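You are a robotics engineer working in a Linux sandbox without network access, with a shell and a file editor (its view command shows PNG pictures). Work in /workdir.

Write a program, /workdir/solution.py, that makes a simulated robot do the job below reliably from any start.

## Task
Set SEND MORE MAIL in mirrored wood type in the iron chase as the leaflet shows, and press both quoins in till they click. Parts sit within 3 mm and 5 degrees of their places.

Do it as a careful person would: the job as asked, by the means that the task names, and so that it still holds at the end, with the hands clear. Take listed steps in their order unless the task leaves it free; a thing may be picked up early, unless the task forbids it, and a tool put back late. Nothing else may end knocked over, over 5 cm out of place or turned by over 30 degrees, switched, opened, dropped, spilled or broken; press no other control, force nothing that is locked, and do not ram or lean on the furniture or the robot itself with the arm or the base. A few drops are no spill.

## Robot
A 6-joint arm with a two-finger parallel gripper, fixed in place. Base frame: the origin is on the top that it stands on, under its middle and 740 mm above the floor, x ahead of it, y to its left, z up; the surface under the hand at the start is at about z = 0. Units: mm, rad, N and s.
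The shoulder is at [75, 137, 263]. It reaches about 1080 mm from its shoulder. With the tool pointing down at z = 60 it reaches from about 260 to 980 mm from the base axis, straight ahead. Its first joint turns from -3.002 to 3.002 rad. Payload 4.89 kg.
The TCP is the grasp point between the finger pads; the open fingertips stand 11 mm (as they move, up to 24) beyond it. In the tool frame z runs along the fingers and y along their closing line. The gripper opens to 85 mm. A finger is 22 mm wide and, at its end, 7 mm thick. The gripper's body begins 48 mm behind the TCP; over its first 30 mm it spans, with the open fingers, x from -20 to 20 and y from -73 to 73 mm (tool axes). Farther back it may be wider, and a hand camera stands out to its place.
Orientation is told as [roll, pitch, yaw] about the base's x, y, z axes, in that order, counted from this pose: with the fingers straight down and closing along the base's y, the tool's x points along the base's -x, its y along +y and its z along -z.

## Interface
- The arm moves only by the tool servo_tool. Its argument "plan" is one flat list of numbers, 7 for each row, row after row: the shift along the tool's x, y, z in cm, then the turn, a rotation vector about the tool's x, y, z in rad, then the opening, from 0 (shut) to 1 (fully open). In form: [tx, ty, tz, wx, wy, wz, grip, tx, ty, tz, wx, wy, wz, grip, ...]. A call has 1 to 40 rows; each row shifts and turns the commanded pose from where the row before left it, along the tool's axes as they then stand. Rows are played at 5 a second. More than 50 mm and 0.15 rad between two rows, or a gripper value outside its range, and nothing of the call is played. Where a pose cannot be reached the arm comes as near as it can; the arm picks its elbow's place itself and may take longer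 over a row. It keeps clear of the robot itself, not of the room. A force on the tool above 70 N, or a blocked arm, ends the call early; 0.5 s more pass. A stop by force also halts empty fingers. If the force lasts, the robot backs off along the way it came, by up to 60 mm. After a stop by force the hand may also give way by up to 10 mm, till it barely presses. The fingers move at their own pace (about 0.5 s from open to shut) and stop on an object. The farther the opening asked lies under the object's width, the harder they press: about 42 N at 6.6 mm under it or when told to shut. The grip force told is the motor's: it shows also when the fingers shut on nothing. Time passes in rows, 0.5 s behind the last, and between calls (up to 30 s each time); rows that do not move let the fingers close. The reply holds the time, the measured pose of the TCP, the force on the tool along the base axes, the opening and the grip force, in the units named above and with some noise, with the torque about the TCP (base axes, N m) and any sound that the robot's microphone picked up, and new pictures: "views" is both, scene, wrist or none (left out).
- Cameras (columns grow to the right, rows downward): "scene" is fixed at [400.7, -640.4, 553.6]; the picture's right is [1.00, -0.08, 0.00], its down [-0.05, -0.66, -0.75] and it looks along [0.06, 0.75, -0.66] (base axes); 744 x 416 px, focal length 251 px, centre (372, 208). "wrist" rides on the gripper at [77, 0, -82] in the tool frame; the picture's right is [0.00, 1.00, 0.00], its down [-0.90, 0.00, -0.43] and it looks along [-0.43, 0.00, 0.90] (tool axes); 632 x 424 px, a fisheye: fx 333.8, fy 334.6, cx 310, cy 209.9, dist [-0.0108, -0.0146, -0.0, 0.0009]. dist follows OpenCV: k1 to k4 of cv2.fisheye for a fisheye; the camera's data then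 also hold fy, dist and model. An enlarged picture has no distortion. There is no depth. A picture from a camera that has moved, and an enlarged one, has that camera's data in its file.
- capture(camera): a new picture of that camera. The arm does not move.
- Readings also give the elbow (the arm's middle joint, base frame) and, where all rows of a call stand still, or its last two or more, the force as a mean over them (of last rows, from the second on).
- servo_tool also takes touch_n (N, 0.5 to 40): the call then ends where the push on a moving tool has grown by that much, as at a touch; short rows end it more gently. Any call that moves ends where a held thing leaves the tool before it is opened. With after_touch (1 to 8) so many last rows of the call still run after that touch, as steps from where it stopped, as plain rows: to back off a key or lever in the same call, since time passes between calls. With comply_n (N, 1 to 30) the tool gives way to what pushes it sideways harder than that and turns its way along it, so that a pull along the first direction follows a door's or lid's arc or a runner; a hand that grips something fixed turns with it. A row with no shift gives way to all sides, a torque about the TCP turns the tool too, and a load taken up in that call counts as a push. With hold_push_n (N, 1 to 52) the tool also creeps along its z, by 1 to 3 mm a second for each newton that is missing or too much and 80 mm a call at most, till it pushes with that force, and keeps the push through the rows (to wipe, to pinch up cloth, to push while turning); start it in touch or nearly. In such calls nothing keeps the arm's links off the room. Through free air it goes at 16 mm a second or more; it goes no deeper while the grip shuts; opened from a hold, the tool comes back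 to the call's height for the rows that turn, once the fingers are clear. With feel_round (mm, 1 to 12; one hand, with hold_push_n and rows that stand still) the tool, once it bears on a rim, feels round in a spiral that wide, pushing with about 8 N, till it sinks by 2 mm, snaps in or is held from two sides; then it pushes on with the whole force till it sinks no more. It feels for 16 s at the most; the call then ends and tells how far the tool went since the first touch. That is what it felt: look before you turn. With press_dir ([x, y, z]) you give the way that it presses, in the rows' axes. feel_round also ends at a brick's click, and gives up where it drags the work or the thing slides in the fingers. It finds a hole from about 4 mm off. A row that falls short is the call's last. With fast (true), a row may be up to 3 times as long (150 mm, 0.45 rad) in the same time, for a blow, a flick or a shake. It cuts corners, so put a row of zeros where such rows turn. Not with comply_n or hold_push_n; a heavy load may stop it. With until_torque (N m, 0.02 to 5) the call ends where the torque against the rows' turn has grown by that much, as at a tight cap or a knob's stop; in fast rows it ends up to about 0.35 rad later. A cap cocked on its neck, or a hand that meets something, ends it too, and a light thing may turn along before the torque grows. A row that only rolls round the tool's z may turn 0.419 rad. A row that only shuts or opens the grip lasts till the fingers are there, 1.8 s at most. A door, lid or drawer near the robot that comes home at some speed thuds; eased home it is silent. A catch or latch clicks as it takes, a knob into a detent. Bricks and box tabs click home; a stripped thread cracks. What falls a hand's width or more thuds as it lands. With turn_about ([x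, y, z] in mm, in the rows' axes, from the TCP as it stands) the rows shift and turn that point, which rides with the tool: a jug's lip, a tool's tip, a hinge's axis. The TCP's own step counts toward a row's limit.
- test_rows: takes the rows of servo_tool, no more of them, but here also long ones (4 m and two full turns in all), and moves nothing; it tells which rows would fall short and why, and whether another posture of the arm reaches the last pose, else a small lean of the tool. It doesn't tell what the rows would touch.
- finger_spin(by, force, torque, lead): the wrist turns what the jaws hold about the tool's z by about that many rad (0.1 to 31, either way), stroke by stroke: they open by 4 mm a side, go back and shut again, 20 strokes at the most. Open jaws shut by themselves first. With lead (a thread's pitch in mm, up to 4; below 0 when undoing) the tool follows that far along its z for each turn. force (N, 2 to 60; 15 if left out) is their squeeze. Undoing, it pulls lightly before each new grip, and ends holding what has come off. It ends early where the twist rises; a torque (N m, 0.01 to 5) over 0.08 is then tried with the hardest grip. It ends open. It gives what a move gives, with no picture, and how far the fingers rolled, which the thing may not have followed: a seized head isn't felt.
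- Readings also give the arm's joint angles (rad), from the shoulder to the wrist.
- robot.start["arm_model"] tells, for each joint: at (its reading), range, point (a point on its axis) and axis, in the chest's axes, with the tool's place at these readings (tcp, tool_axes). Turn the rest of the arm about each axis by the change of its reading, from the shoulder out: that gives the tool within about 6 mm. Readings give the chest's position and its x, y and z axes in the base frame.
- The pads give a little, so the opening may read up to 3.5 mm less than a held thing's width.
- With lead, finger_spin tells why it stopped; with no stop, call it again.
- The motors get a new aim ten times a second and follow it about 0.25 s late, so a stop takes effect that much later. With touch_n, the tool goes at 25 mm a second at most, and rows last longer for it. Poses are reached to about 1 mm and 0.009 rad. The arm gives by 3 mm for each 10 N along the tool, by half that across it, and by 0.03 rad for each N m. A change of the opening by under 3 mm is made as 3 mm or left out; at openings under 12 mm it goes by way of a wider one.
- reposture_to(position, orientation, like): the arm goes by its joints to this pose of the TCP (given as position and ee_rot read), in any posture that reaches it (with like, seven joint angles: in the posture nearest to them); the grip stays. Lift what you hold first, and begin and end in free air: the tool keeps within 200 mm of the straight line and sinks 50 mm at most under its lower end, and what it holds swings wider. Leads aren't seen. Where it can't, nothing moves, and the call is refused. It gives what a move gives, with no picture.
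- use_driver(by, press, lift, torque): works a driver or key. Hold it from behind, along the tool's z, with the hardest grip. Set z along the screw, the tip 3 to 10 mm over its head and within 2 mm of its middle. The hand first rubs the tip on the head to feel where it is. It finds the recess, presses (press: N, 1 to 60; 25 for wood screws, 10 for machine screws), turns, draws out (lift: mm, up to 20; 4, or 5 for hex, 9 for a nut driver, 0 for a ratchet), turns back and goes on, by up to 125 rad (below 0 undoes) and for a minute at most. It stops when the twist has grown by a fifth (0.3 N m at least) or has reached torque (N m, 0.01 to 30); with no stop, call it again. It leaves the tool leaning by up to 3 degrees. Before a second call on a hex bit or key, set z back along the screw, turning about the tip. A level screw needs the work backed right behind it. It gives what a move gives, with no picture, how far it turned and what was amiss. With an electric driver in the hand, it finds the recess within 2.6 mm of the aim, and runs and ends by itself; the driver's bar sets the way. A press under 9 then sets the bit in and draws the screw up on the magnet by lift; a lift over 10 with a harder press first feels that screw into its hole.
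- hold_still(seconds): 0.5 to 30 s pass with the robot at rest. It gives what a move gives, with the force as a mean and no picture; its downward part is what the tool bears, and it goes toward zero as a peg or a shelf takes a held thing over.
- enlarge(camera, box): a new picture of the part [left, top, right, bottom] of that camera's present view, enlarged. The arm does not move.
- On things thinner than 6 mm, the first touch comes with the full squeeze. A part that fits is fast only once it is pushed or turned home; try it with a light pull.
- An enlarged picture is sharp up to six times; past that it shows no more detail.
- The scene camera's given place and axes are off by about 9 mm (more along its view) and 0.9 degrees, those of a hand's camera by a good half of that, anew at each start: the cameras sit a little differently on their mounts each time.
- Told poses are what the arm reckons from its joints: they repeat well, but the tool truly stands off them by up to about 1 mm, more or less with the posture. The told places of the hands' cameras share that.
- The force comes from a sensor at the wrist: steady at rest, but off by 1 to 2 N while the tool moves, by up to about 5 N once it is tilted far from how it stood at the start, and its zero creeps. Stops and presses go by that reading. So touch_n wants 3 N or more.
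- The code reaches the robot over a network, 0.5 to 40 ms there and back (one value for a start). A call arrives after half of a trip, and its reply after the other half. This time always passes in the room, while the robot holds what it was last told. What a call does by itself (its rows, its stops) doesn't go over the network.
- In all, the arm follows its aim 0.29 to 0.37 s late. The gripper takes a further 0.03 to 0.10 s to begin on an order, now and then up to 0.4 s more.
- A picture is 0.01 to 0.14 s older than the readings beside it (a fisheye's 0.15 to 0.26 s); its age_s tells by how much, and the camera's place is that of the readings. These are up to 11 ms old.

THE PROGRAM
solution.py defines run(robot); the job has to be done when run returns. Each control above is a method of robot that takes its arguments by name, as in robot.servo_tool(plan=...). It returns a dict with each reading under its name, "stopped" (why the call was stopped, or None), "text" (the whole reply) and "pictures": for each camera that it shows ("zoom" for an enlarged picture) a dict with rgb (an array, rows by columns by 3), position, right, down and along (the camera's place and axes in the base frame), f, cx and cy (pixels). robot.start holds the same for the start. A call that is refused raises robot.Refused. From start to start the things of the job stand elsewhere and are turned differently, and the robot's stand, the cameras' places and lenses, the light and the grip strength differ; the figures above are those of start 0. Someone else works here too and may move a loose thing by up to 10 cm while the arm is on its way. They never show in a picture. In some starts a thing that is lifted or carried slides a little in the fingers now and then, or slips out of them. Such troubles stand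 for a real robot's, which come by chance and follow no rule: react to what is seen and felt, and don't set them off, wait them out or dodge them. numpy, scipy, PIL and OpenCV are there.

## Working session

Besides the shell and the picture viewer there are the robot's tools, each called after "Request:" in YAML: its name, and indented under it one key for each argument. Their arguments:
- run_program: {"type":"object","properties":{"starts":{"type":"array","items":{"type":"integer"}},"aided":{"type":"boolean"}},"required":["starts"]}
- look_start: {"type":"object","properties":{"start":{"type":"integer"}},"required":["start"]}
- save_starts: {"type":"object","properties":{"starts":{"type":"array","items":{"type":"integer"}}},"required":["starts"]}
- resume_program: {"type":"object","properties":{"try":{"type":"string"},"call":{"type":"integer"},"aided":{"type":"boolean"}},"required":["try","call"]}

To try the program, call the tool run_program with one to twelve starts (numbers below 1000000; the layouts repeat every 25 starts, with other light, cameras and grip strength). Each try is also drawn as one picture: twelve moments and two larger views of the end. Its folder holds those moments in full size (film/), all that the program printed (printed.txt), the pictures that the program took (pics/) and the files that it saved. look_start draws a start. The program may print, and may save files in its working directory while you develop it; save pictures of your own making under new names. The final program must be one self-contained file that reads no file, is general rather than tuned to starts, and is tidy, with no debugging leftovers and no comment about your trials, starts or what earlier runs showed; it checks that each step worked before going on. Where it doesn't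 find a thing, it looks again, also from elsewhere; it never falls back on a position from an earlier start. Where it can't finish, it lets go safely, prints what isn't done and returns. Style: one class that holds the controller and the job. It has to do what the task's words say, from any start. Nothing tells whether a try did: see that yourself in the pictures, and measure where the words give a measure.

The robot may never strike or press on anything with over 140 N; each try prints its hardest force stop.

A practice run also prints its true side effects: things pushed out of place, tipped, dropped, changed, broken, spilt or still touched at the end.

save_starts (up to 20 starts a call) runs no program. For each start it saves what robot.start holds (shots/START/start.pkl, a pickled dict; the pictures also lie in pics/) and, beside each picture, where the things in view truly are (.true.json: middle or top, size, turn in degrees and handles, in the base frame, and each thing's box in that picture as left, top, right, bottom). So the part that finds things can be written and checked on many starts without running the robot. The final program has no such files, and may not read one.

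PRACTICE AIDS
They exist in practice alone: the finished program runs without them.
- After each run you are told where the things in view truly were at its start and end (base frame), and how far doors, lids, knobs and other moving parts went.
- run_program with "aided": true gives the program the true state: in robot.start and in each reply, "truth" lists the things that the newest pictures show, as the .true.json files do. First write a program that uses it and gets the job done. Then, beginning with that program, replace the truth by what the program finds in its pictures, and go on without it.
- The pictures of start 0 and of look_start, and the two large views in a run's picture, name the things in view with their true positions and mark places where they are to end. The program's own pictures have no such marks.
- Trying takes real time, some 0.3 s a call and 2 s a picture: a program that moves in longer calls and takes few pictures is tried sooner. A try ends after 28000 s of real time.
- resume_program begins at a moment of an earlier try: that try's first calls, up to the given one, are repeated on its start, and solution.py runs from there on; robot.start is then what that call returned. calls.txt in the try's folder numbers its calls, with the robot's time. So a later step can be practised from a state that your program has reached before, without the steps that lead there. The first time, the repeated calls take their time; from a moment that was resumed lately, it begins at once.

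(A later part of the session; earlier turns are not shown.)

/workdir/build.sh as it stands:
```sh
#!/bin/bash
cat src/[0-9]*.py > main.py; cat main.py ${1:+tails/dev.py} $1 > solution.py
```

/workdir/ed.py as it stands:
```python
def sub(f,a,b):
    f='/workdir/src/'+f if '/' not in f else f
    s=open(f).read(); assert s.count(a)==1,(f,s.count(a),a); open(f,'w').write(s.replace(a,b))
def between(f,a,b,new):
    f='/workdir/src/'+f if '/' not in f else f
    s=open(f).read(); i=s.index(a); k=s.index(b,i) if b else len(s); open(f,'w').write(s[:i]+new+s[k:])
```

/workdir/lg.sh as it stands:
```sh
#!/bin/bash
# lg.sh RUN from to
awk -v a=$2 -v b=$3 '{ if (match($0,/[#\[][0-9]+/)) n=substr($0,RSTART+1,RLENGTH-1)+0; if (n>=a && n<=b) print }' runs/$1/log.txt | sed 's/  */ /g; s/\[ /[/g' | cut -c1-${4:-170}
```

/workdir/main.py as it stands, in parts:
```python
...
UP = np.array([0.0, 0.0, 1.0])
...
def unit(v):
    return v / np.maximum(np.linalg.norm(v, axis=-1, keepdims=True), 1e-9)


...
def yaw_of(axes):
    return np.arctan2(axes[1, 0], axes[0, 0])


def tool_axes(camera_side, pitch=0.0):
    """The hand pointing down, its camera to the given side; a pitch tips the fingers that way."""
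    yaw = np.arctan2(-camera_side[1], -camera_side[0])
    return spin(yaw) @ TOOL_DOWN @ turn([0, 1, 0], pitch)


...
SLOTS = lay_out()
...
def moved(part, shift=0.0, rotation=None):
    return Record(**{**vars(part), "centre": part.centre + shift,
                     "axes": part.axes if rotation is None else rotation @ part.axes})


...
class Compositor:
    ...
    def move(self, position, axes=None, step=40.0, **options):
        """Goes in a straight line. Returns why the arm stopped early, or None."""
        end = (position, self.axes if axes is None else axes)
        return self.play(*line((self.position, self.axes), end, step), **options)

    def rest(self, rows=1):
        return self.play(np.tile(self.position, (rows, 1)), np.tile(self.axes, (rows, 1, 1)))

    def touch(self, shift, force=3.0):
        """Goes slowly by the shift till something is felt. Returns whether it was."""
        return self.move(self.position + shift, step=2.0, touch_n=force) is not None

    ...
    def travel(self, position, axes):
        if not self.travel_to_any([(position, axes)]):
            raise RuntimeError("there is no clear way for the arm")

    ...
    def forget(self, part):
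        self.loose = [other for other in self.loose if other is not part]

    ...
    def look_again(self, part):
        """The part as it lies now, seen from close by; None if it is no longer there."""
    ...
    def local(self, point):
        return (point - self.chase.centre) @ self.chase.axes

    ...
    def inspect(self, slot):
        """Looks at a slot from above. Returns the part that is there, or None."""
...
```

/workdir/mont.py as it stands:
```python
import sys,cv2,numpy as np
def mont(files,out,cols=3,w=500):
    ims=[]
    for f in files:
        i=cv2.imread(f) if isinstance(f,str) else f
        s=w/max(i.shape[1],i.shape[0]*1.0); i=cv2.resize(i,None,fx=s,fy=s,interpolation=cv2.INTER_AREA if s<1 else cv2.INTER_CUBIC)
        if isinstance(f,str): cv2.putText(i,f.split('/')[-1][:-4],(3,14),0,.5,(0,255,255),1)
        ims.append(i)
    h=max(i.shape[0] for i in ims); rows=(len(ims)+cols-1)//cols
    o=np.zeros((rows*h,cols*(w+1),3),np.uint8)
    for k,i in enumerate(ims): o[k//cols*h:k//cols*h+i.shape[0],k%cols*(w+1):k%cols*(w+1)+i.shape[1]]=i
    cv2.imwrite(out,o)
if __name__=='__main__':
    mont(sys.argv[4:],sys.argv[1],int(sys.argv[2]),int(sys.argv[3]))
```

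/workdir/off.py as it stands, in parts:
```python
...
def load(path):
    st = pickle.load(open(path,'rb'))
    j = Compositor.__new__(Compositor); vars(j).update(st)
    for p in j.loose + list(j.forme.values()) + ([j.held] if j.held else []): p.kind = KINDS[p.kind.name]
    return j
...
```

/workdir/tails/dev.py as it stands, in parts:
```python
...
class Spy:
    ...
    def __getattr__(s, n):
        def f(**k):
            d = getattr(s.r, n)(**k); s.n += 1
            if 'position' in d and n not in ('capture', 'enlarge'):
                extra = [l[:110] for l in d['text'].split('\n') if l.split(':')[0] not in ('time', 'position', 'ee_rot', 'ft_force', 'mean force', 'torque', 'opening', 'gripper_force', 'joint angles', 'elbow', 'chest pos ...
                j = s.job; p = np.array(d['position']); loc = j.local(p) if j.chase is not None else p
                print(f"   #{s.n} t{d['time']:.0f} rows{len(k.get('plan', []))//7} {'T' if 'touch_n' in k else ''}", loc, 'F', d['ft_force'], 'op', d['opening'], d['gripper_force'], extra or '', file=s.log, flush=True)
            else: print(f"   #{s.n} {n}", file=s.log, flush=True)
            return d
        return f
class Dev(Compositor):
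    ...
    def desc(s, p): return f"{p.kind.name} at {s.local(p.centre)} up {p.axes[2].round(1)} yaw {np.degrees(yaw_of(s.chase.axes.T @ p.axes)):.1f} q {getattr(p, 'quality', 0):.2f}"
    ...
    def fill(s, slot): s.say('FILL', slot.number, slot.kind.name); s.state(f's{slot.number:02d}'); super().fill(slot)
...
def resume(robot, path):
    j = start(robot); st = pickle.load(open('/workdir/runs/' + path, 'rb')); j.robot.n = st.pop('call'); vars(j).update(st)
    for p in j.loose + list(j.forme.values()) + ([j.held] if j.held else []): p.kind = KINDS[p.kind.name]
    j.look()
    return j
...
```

```bash
cd /workdir; grep -v '^   #' runs/020_start0/log.txt | sed 's/  */ /g' | cut -c1-200; ./lg.sh 020_start0 360 380 250
```

```text
[222] FILL 5 M
[222] grip M at [-329.6 -78.9 10. ] up [0. 0. 1.] yaw -18.2 q 0.78 (array([-47.4, 0. , 0. , 105.9]), None, np.float64(56.0), None) 0.0s
[224] note M at [-329.6 -80.4 10. ] up [0. 0. 1.] yaw -17.9 q 0.80
[231] held M shift [-1.6 -0. 0. ] pitch 0.8 q 0.74
[244] push [ 49.4 -21. ] ((0, 1), 23, 17.0) went 21.212209825981144
[246] INSPECT M off [-0. 8.4 0. ] yaw 0.0 q 0.81
[246] FILL 6 O
[246] grip O at [ -64.4 -266. 10. ] up [0. 0. 1.] yaw 54.1 q 0.76 (array([-29.1, 0. , 0. , 51.8]), None, np.float64(56.0), None) 0.0s
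[248] note O at [ -64.9 -266.6 10. ] up [0. 0. 1.] yaw 53.9 q 0.81
[255] held O shift [ 1.4 0. -0.8] pitch 1.7 q 0.73
[268] push [ 15. -20.9] ((0, 1), 23, 17.0) went 21.51430674255432
[270] INSPECT O off [-0. 8.4 0. ] yaw 0.4 q 0.88
[270] FILL 7 R
[270] grip R at [-214.3 107.3 10. ] up [0. 0. 1.] yaw -47.6 q 0.69 (array([-34. , 0. , 0. , 148.6]), None, np.float64(56.0), None) 0.0s
[272] note R at [-213.5 107. 10. ] up [0. 0. 1.] yaw -46.7 q 0.73
[279] held R shift [-0.8 0. 0.4] pitch 1.3 q 0.7
[292] push [-10.4 -20.7] ((0, 1), 23, 17.0) went 21.257671706979274
[294] INSPECT R off [0.4 8.5 0. ] yaw -1.1 q 0.79
[294] FILL 8 E
[294] grip E at [-150. -91.3 10. ] up [0. 0. 1.] yaw -58.3 q 0.72 (array([-31.9, 0. , 0. , 161.3]), None, np.float64(56.0), None) 0.0s
[296] note E at [-148.9 -91.3 10. ] up [0. 0. 1.] yaw -58.3 q 0.77
[303] held E shift [-1.9 0. 0.7] pitch 3.5 q 0.77
[316] push [-34.9 -21.4] ((0, 1), 23, 17.0) went None
[318] INSPECT E off [0.7 9.2 0. ] yaw -0.0 q 0.77
[318] FILL 9 reglet
[318] grip reglet at [ 163.1 -290.3 4.3] up [0. 1. 0.] yaw -32.5 q 0.90 (array([-23.9, 32.2, 21.4, 149.8]), np.float64(-0.9075712110370513), np.float64(30.0), array([-341.1, -39.1, 114.6])) 0.4s
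[320] note reglet at [ 164.8 -291.3 4.3] up [0. 1. 0.] yaw -32.4 q 0.98
[327] held reglet shift [ 0. 0. -1.2] pitch -1.6 q 0.9
[331] note reglet at [-350.2 -17.2 57. ] up [-1. 0. 0.] yaw -67.2 q 0.00
[332] grip reglet at [-350.2 -17.2 57. ] up [-1. 0. 0.] yaw -67.2 q 0.00 (array([-64.7, -34. , 31.5, 37.7]), np.float64(-0.7853981633974483), np.float64(22.5), array([-350. , -8.4, 26.4])) 0.3s
[334] note reglet at [-349.8 -17. 57. ] up [-1. 0. 0.] yaw -64.9 q 0.89
[341] held reglet shift [-1.4 -0. 3.8] pitch 1.0 q 0.15
[345] note reglet at [-349.8 -17.6 8. ] up [0. 0. 1.] yaw -89.5 q 0.00
[346] grip reglet at [-349.8 -17.6 8. ] up [0. 0. 1.] yaw -89.5 q 0.00 (array([-49.7, 0. , 0. , -5.2]), None, np.float64(22.5), None) 0.0s
[348] note reglet at [-350.6 -17.7 8. ] up [0. 0. 1.] yaw -89.5 q 0.91
[355] held reglet shift [-1.6 -0. 11.2] pitch -12.3 q 0.82
[368] push [ 9.3 -33.3] ((0, 1), 30, 8.0) went None
[370] INSPECT reglet off [0.2 7. 0. ] yaw -0.4 q 0.75
[370] FILL 10 M
[370] grip M at [-408.4 -205.2 10. ] up [0. 0. 1.] yaw 51.8 q 0.73 (array([-53. , 0. , 0. , 30.2]), None, np.float64(56.0), None) 0.0s
[372] note M at [-409. -205.5 10. ] up [0. 0. 1.] yaw 51.0 q 0.76
 #360 t544 rows7 T [9. -25. 35.5] F [-0.4, -1.6, -0.1] op 8.5 42.0 ['stopped in row 5: the force on the tool changed by as much as was asked; the commanded pose now lies on the ro']
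 #361 t546 rows1 [9. -25. 35.4] F [-0.1, -0.9, 0.4] op 13.2 0.1 
 #362 t547 rows2 [9. -25. 35.4] F [-0.2, -0.5, 0.2] op 13.2 0.0 
 #363 t548 rows3 [9.1 -24.8 63. ] F [-0.1, -0.6, -0.8] op 13.2 0.0 
 #364 t552 rows17 [9.7 -44.6 55.8] F [-0.3, -0.1, 0.1] op 60.5 0.1 
 #365 t554 rows8 T [9.5 -44.5 27.3] F [0.0, -0.9, 0.4] op 60.5 0.2 
 #366 t558 rows16 T [9.4 -14. 27.5] F [0.0, -1.5, -0.3] op 60.5 0.1 
 #367 t559 rows1 [9.4 -17. 27.7] F [0.1, -0.4, -0.5] op 60.5 0.0 
 #368 t560 rows1 [9.2 -17.2 56.4] F [-0.4, -0.3, -0.2] op 60.5 0.1 
[368] push [9.3 -33.3] ((0, 1), 30, 8.0) went None
 #369 t562 rows7 [9.5 -61.6 121.2] F [-0.7, -0.3, -0.3] op 60.5 0.1 
 #370 enlarge
[370] INSPECT reglet off [0.2 7. 0. ] yaw -0.4 q 0.75
[370] FILL 10 M
[370] grip M at [-408.4 -205.2 10. ] up [0. 0. 1.] yaw 51.8 q 0.73 (array([-53. , 0. , 0. , 30.2]), None, np.float64(56.0), None) 0.0s
 #371 t566 rows16 [-407.5 -207.6 88.9] F [-0.3, -0.6, -0.4] op 56.5 0.1 
 #372 enlarge
[372] note M at [-409. -205.5 10. ] up [0. 0. 1.] yaw 51.0 q 0.76
 #373 t567 rows1 [-408.8 -205.8 61.2] F [0.0, -0.3, -0.2] op 56.5 0.1 
 #374 t569 rows6 T [-409.2 -205.5 34.6] F [-0.4, -0.6, -0.1] op 56.5 0.0 
 #375 t571 rows1 [-409.3 -205.6 34.6] F [-0.2, -1.0, 2.2] op 42.0 41.0 
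 #376 t572 rows2 [-409.3 -205.5 34.6] F [-0.2, -0.3, 2.9] op 42.0 41.3 
 #377 t573 rows3 [-408.6 -205.6 69.9] F [-0.3, -0.7, -0.6] op 42.0 40.8 
 #378 t576 rows17 [-59. -79.6 75.5] F [-0.7, -1.2, -0.4] op 34.0 0.2 ['stopped in row 12: the held thing left the tool; the commanded pose is now the measured one']
```

View /workdir/runs/020_start0/film.png

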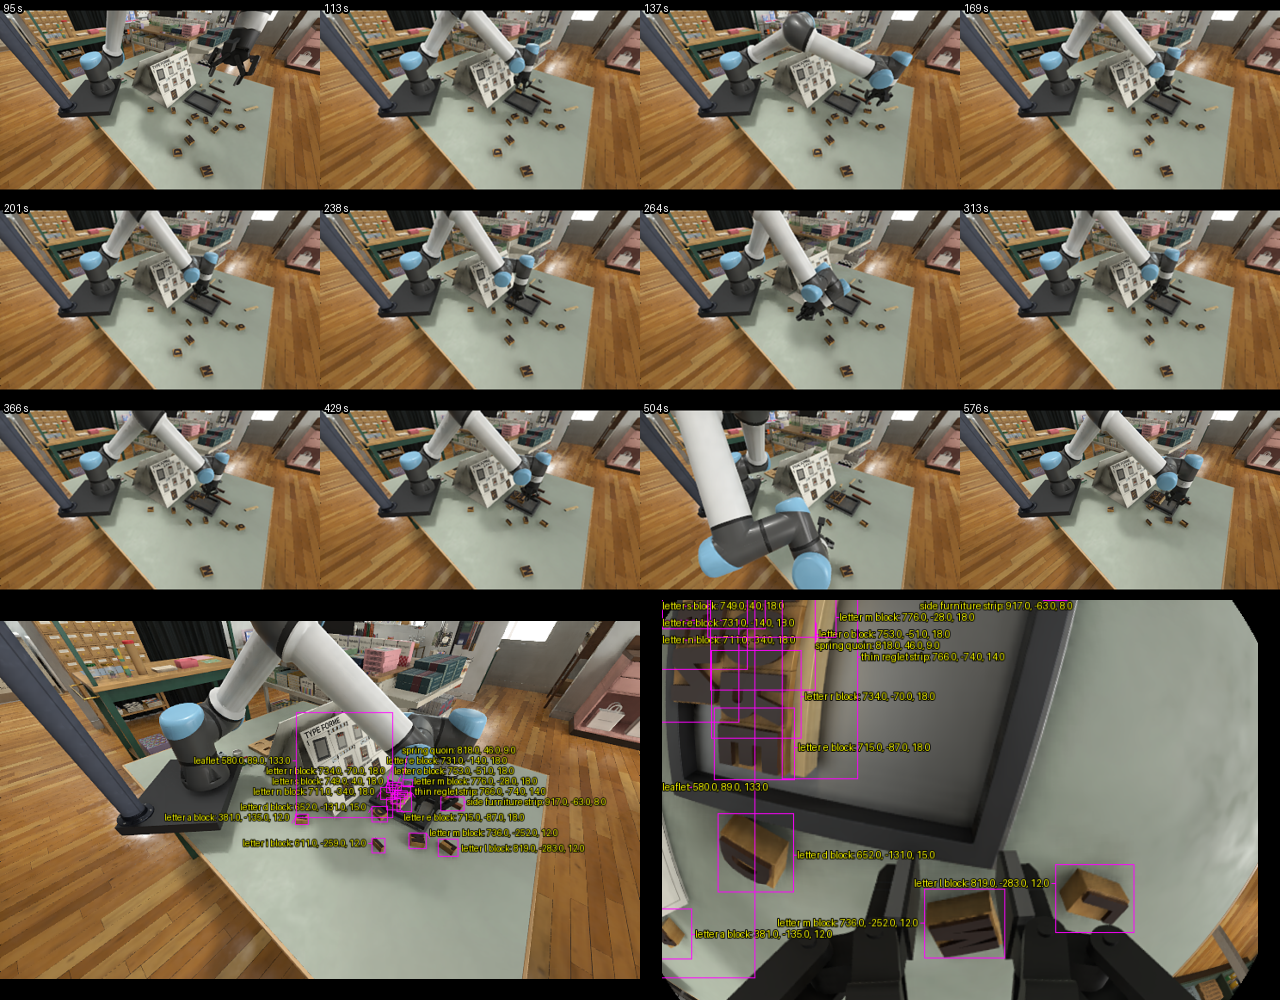

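```bash
cd /workdir; cat > sd.py <<'EOF'
import sys,pickle,glob,cv2,numpy as np
from mont import mont
ims=[]
for f in sys.argv[3:]:
    d=pickle.load(open(f,'rb')); im=d['view']['rgb'][:,:,::-1].copy(); im=cv2.resize(im,(500,int(500*im.shape[0]/im.shape[1])))
    cv2.putText(im,f.split('/')[-1][:-4],(3,16),0,.6,(0,255,255),1); ims.append(im)
mont(ims,'v/a.png',int(sys.argv[1]),int(sys.argv[2]))
EOF
python3 sd.py 4 400 runs/019_start0/d0221_insp.pkl runs/020_start0/d02{31,46,70,94}* runs/020_start0/d03{18,55,70}*
```

```text
(no output)
```

View /workdir/v/a.png

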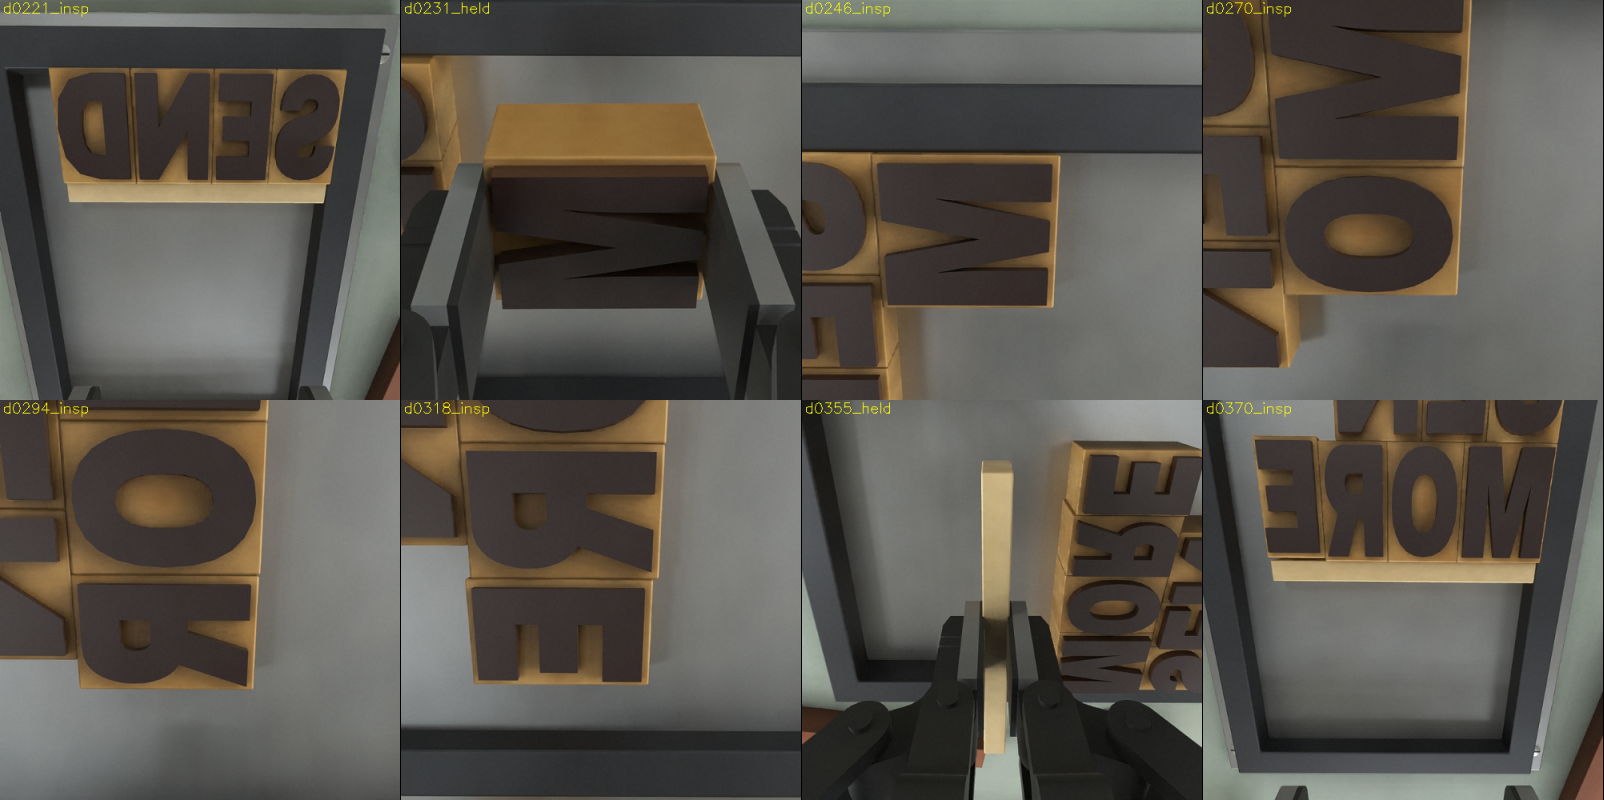

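```bash
cd /workdir; python3 -c "
import cv2,glob,numpy as np
fs=sorted(glob.glob('runs/020_start0/film/*.png'))[4:10]
ims=[]
for f in fs:
    i=cv2.resize(cv2.imread(f)[130:360,270:560],None,fx=2,fy=2,interpolation=cv2.INTER_CUBIC); cv2.putText(i,f[-11:],(3,16),0,.6,(0,255,255),1); ims.append(i)
cv2.imwrite('v/a.png',np.vstack([np.hstack(ims[:3]),np.hstack(ims[3:])]))"; sed -n '150,158p;176,182p' runs/020_start0/calls.txt | cut -c1-200; echo; sed -n '150,158p;176,182p' runs/019_start0/calls.txt | cut -c1-200; cat runs/020_start0/printed.txt | head
```

```text
150 212.9 s servo_tool
151 214.0 s servo_tool
152 215.2 s servo_tool
153 220.2 s servo_tool
154 220.2 s enlarge
155 221.2 s servo_tool
156 223.0 s servo_tool
157 224.4 s servo_tool
158 225.2 s servo_tool
176 256.6 s servo_tool
177 263.1 s servo_tool
178 263.1 s enlarge
179 264.1 s servo_tool
180 265.9 s servo_tool
181 267.0 s servo_tool
182 268.1 s servo_tool

150 211.9 s servo_tool
151 213.0 s servo_tool
152 214.2 s servo_tool
153 219.9 s servo_tool
154 219.9 s enlarge
155 220.9 s servo_tool
156 222.8 s servo_tool
157 224.3 s servo_tool
158 225.2 s servo_tool
176 255.6 s servo_tool
177 262.1 s servo_tool
178 262.1 s enlarge
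179 263.1 s servo_tool
180 265.0 s servo_tool
181 266.1 s servo_tool
182 267.2 s servo_tool
RuntimeError('the arm was stopped on its way: stopped in row 12: the held thing left the tool; the commanded pose is now the measured one')
181
```

View /workdir/v/a.png

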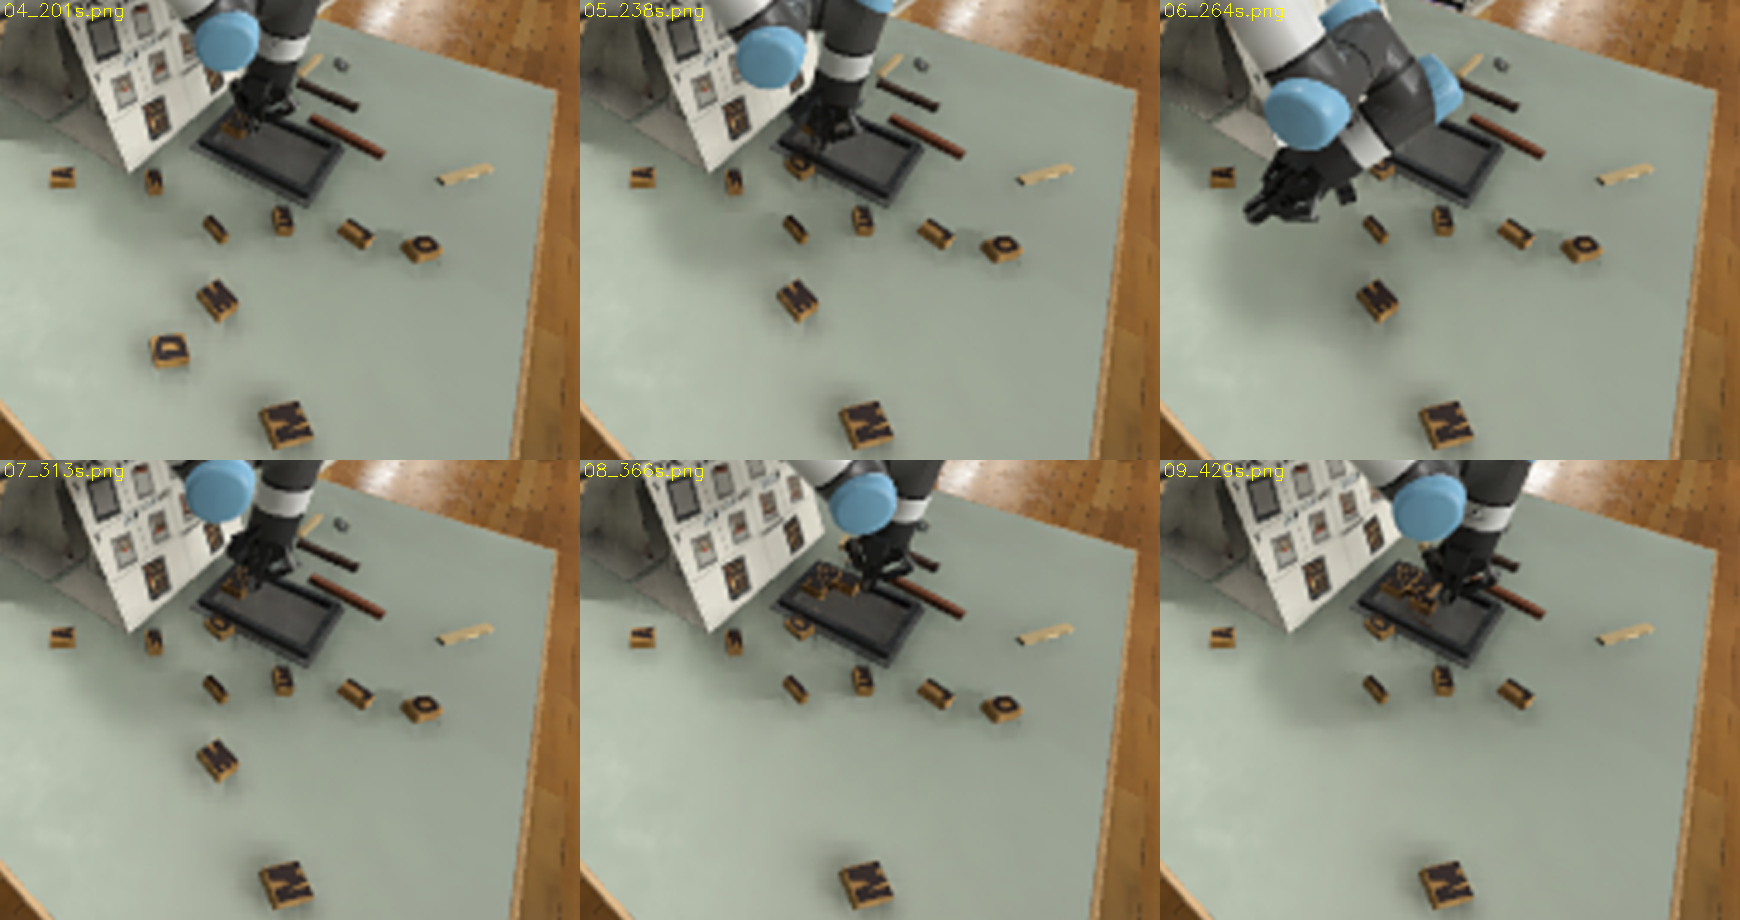

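```bash
cd /workdir
python3 - <<'EOF'
from ed import *
sub('/workdir/tails/dev.py',"            return d\n","            if d.get('truth'): s.truth = d['truth']\n            return d\n")
EOF
cat >> tails/dev.py <<'EOF'
def true_near(s, p):
    tr = getattr(s.robot, 'truth', None) if 'truth' in vars(s.robot) else None
    if not tr: return ''
    t = min(tr, key=lambda t: np.linalg.norm(np.array(t['centre']) - p.centre))
    if np.linalg.norm(np.array(t['centre']) - p.centre) > 60: return ''
    return f"TRUE {t['name'][:9]} {s.local(np.array(t['centre']))} yaw {(t['yaw'] - np.degrees(yaw_of(s.chase.axes)) + 180) % 360 - 180:.0f} tilt {t['tilt']} size {t['size']}"
Dev.true_near = true_near
EOF
cat > tails/x.py <<'EOF'
def run(robot):
    j = resume(robot, '015_start0/state_survey.pkl'); t = _time.time()
    for name, force in (('N', 2.5), ('L', 6), ('foot strip', 3), ('spacer', 3)):
        p = [p for p in j.loose if p.kind.name == name][0]; top = p.centre[2] + (p.kind.corners @ p.axes[2]).max()
        j.opening = 0.0; ax = tool_axes(-p.centre)
        j.travel(np.r_[p.centre[:2], top + 24 + 60], ax); p = j.look_again(p); print(j.desc(p), j.true_near(p))
        j.move(np.r_[p.centre[:2], top + 24 + 6]); j.touch(-9 * UP)
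        j.move(j.position - 0.3 * force * UP); j.rest(2); print('press', j.reading['ft_force'])
        way = unit(p.centre * [-1, -1, 0])
        j.move(j.position + 15 * way, step=3); print('drag', j.reading['ft_force'])
        j.move(j.position + 60 * UP); q = j.look_again(moved(p, 8 * way)); print('moved', q and (q.centre - p.centre) @ way, q and j.desc(q))
        j.forget(p)
    slot = SLOTS[17]
    j.loose.sort(key=lambda p: p.kind.name == 'quoin' and j.local(p.centre)[0] < 200)
    j.fill(slot); p = j.forme[17]; print(j.desc(p), j.true_near(p))
    j.opening = 0.0; j.travel(p.centre + 60 * UP, j.axes); j.move(p.centre + (15 + 24 + 5) * UP); j.touch(-9 * UP)
    for k in range(22):
        j.move(j.position - 1.2 * UP); j.rest(2); r = j.reading
        print(round(r['position'][2] - 24.1, 1), r['ft_force'], [l for l in r['text'].split('\n') if 'sound' in l or 'click' in l], r.get('sound'))
        if abs(r['ft_force'][2]) > 50: break
    j.move(j.position + 30 * UP); j.inspect(slot)
EOF
./build.sh tails/x.py
```

```text
(no output)
```

Request:
resume_program:
  try: "015_start0"
  call: 72
  aided: true

```text
start 0: the program crashed; ended at 151 s after 44 calls; force stops 0; side effects: none; picture: runs/021_start0/film.png
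truly, at the start (base frame, mm): side furniture strip middle [917.0, -63.0, 8.0], turned 36.0 degrees; letter s block middle [747.0, -319.0, 12.0], turned -57.0 degrees; letter e block middle [719.0, -251.0, 12.0], turned -12.0 degrees; letter n block middle [663.0, -217.0, 12.0], turned 105.0 degrees; letter d block middle [506.0, -429.0, 12.0], turned -88.0 degrees; thin reglet strip middle [961.0, 187.0, 4.0], turned -137.0 degrees; letter m block middle [616.0, -515.0, 12.0], turned 96.0 degrees; letter o block middle [903.0, -315.0, 12.0], turned 99.0 degrees; letter r block middle [533.0, -157.0, 12.0], turned -2.0 degrees; letter e block middle [896.0, -187.0, 12.0], turned -109.0 degrees; thin reglet strip middle [1081.0, -171.0, 4.0], turned 13.0 degrees; letter m block middle [583.0, -370.0, 12.0], turned 27.0 degrees; letter a block middle [381.0, -135.0, 12.0], turned 86.0 degrees; letter i block middle [611.0, -259.0, 12.0], turned 25.0 degrees; letter l block middle [819.0, -283.0, 12.0], turned 33.0 degrees; blank spacer middle [826.0, 119.0, 8.0], turned 146.0 degrees
truly, at the end (base frame, mm): side furniture strip middle [917.0, -63.0, 8.0], turned 36.0 degrees; letter s block middle [747.0, -319.0, 12.0], turned -57.0 degrees; letter e block middle [719.0, -251.0, 12.0], turned -12.0 degrees; letter n block middle [649.0, -212.0, 12.0], turned 105.0 degrees; letter d block middle [506.0, -429.0, 12.0], turned -88.0 degrees; thin reglet strip middle [961.0, 187.0, 4.0], turned -137.0 degrees; letter m block middle [616.0, -515.0, 12.0], turned 96.0 degrees; letter o block middle [903.0, -315.0, 12.0], turned 99.0 degrees; letter r block middle [533.0, -157.0, 12.0], turned -2.0 degrees; letter e block middle [896.0, -187.0, 12.0], turned -109.0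 degrees; thin reglet strip middle [1081.0, -171.0, 4.0], turned 13.0 degrees; letter m block middle [583.0, -370.0, 12.0], turned 27.0 degrees; letter a block middle [381.0, -135.0, 12.0], turned 86.0 degrees; letter i block middle [611.0, -259.0, 12.0], turned 25.0 degrees; letter l block middle [805.0, -278.0, 12.0], turned 33.0 degrees; blank spacer middle [811.0, 117.0, 8.0], turned 146.0 degrees
N at [-164.8  -28.3   10. ] up [0. 0. 1.] yaw 59.1 q 0.76 TRUE letter n  [-164.5  -27.1   12.3] yaw 60 tilt 0 size [32.0, 42.0, 23.0]
press [0.5, 0.5, 3.3]
drag [1.1, -0.4, 3.3]
moved 15.169208325344803 N at [-171.   -14.4   10. ] up [0. 0. 1.] yaw 58.9 q 0.77
L at [-100.2 -186.2   10. ] up [0. 0. 1.] yaw -12.7 q 0.79 TRUE letter l  [-100.9 -184.1   12.3] yaw -12 tilt 0 size [22.0, 42.0, 23.0]
press [-0.9, 0.5, 4.6]
drag [1.5, -1.1, 3.9]
moved 14.434525723916666 L at [-106.3 -173.1   10. ] up [0. 0. 1.] yaw -13.2 q 0.79
foot strip at [233.4 -26.9   8. ] up [0. 0. 1.] yaw 85.0 q 0.66 
press [-0.7, -0.5, 3.2]
drag [1.6, -0.6, 3.3]
moved 15.049499297445134 foot strip at [221.6 -17.6   8. ] up [0. 0. 1.] yaw 84.3 q 0.70
spacer at [187.7  93.8   8. ] up [0. 0. 1.] yaw 100.1 q 0.93 TRUE blank spa [188.4  95.2   8.3] yaw 101 tilt 0 size [14.0, 42.0, 16.0]
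press [0.0, 0.1, 3.5]
drag [1.6, 0.8, 3.3]
moved 13.872812559133841 spacer at [176.6 102.2   8. ] up [0. 0. 1.] yaw 100.8 q 0.96
Traceback (most recent call last):
  File "solution.py", line 1602, in run
    j.fill(slot); p = j.forme[17]; print(j.desc(p), j.true_near(p))
    ~~~~~~^^^^^^
  File "solution.py", line 1560, in fill
    def fill(s, slot): s.say('FILL', slot.number, slot.kind.name); s.state(f's{slot.number:02d}'); super().fill(slot)
                                                                                                   ~~~~~~~~~~~~^^^^^^
  File "solution.py", line 1527, in fill
    grip = self.pick(part, grip)
  File "solution.py", line 1357, in pick
    self.check_held()
    ~~~~~~~~~~~~~~~^^
  File "solution.py", line 1367, in check_held
    raise RuntimeError(f"the {self.held.kind.name} slipped out of the fingers")
RuntimeError: the quoin slipped out of the fingers
```

```bash
cd /workdir; ls; wc -l src/*.py tails/*.py
```

```text
build.sh
data
dd.py
dv.py
ed.py
fit0.py
he0.npy
lg.sh
lib0.py
lib1.py
main.py
mont.py
off.py
pics
q.py
runs
sd.py
shots
solution.py
src
start0
t1.py
t10.py
t11.py
t12.py
t2.py
t3.py
t4.py
t5.py
t6.py
t7.py
t8.py
t9.py
tails
v
   42 src/00_head.py
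   31 src/05_kit.py
  153 src/10_math.py
  207 src/20_vision_math.py
  274 src/25_parts.py
  153 src/30_class.py
  354 src/40_survey.py
  185 src/50_handle.py
  136 src/60_set.py
    0 src/99_tail.py
   45 tails/collect.py
   52 tails/dev.py
    5 tails/survey.py
   21 tails/x.py
 1658 total
```

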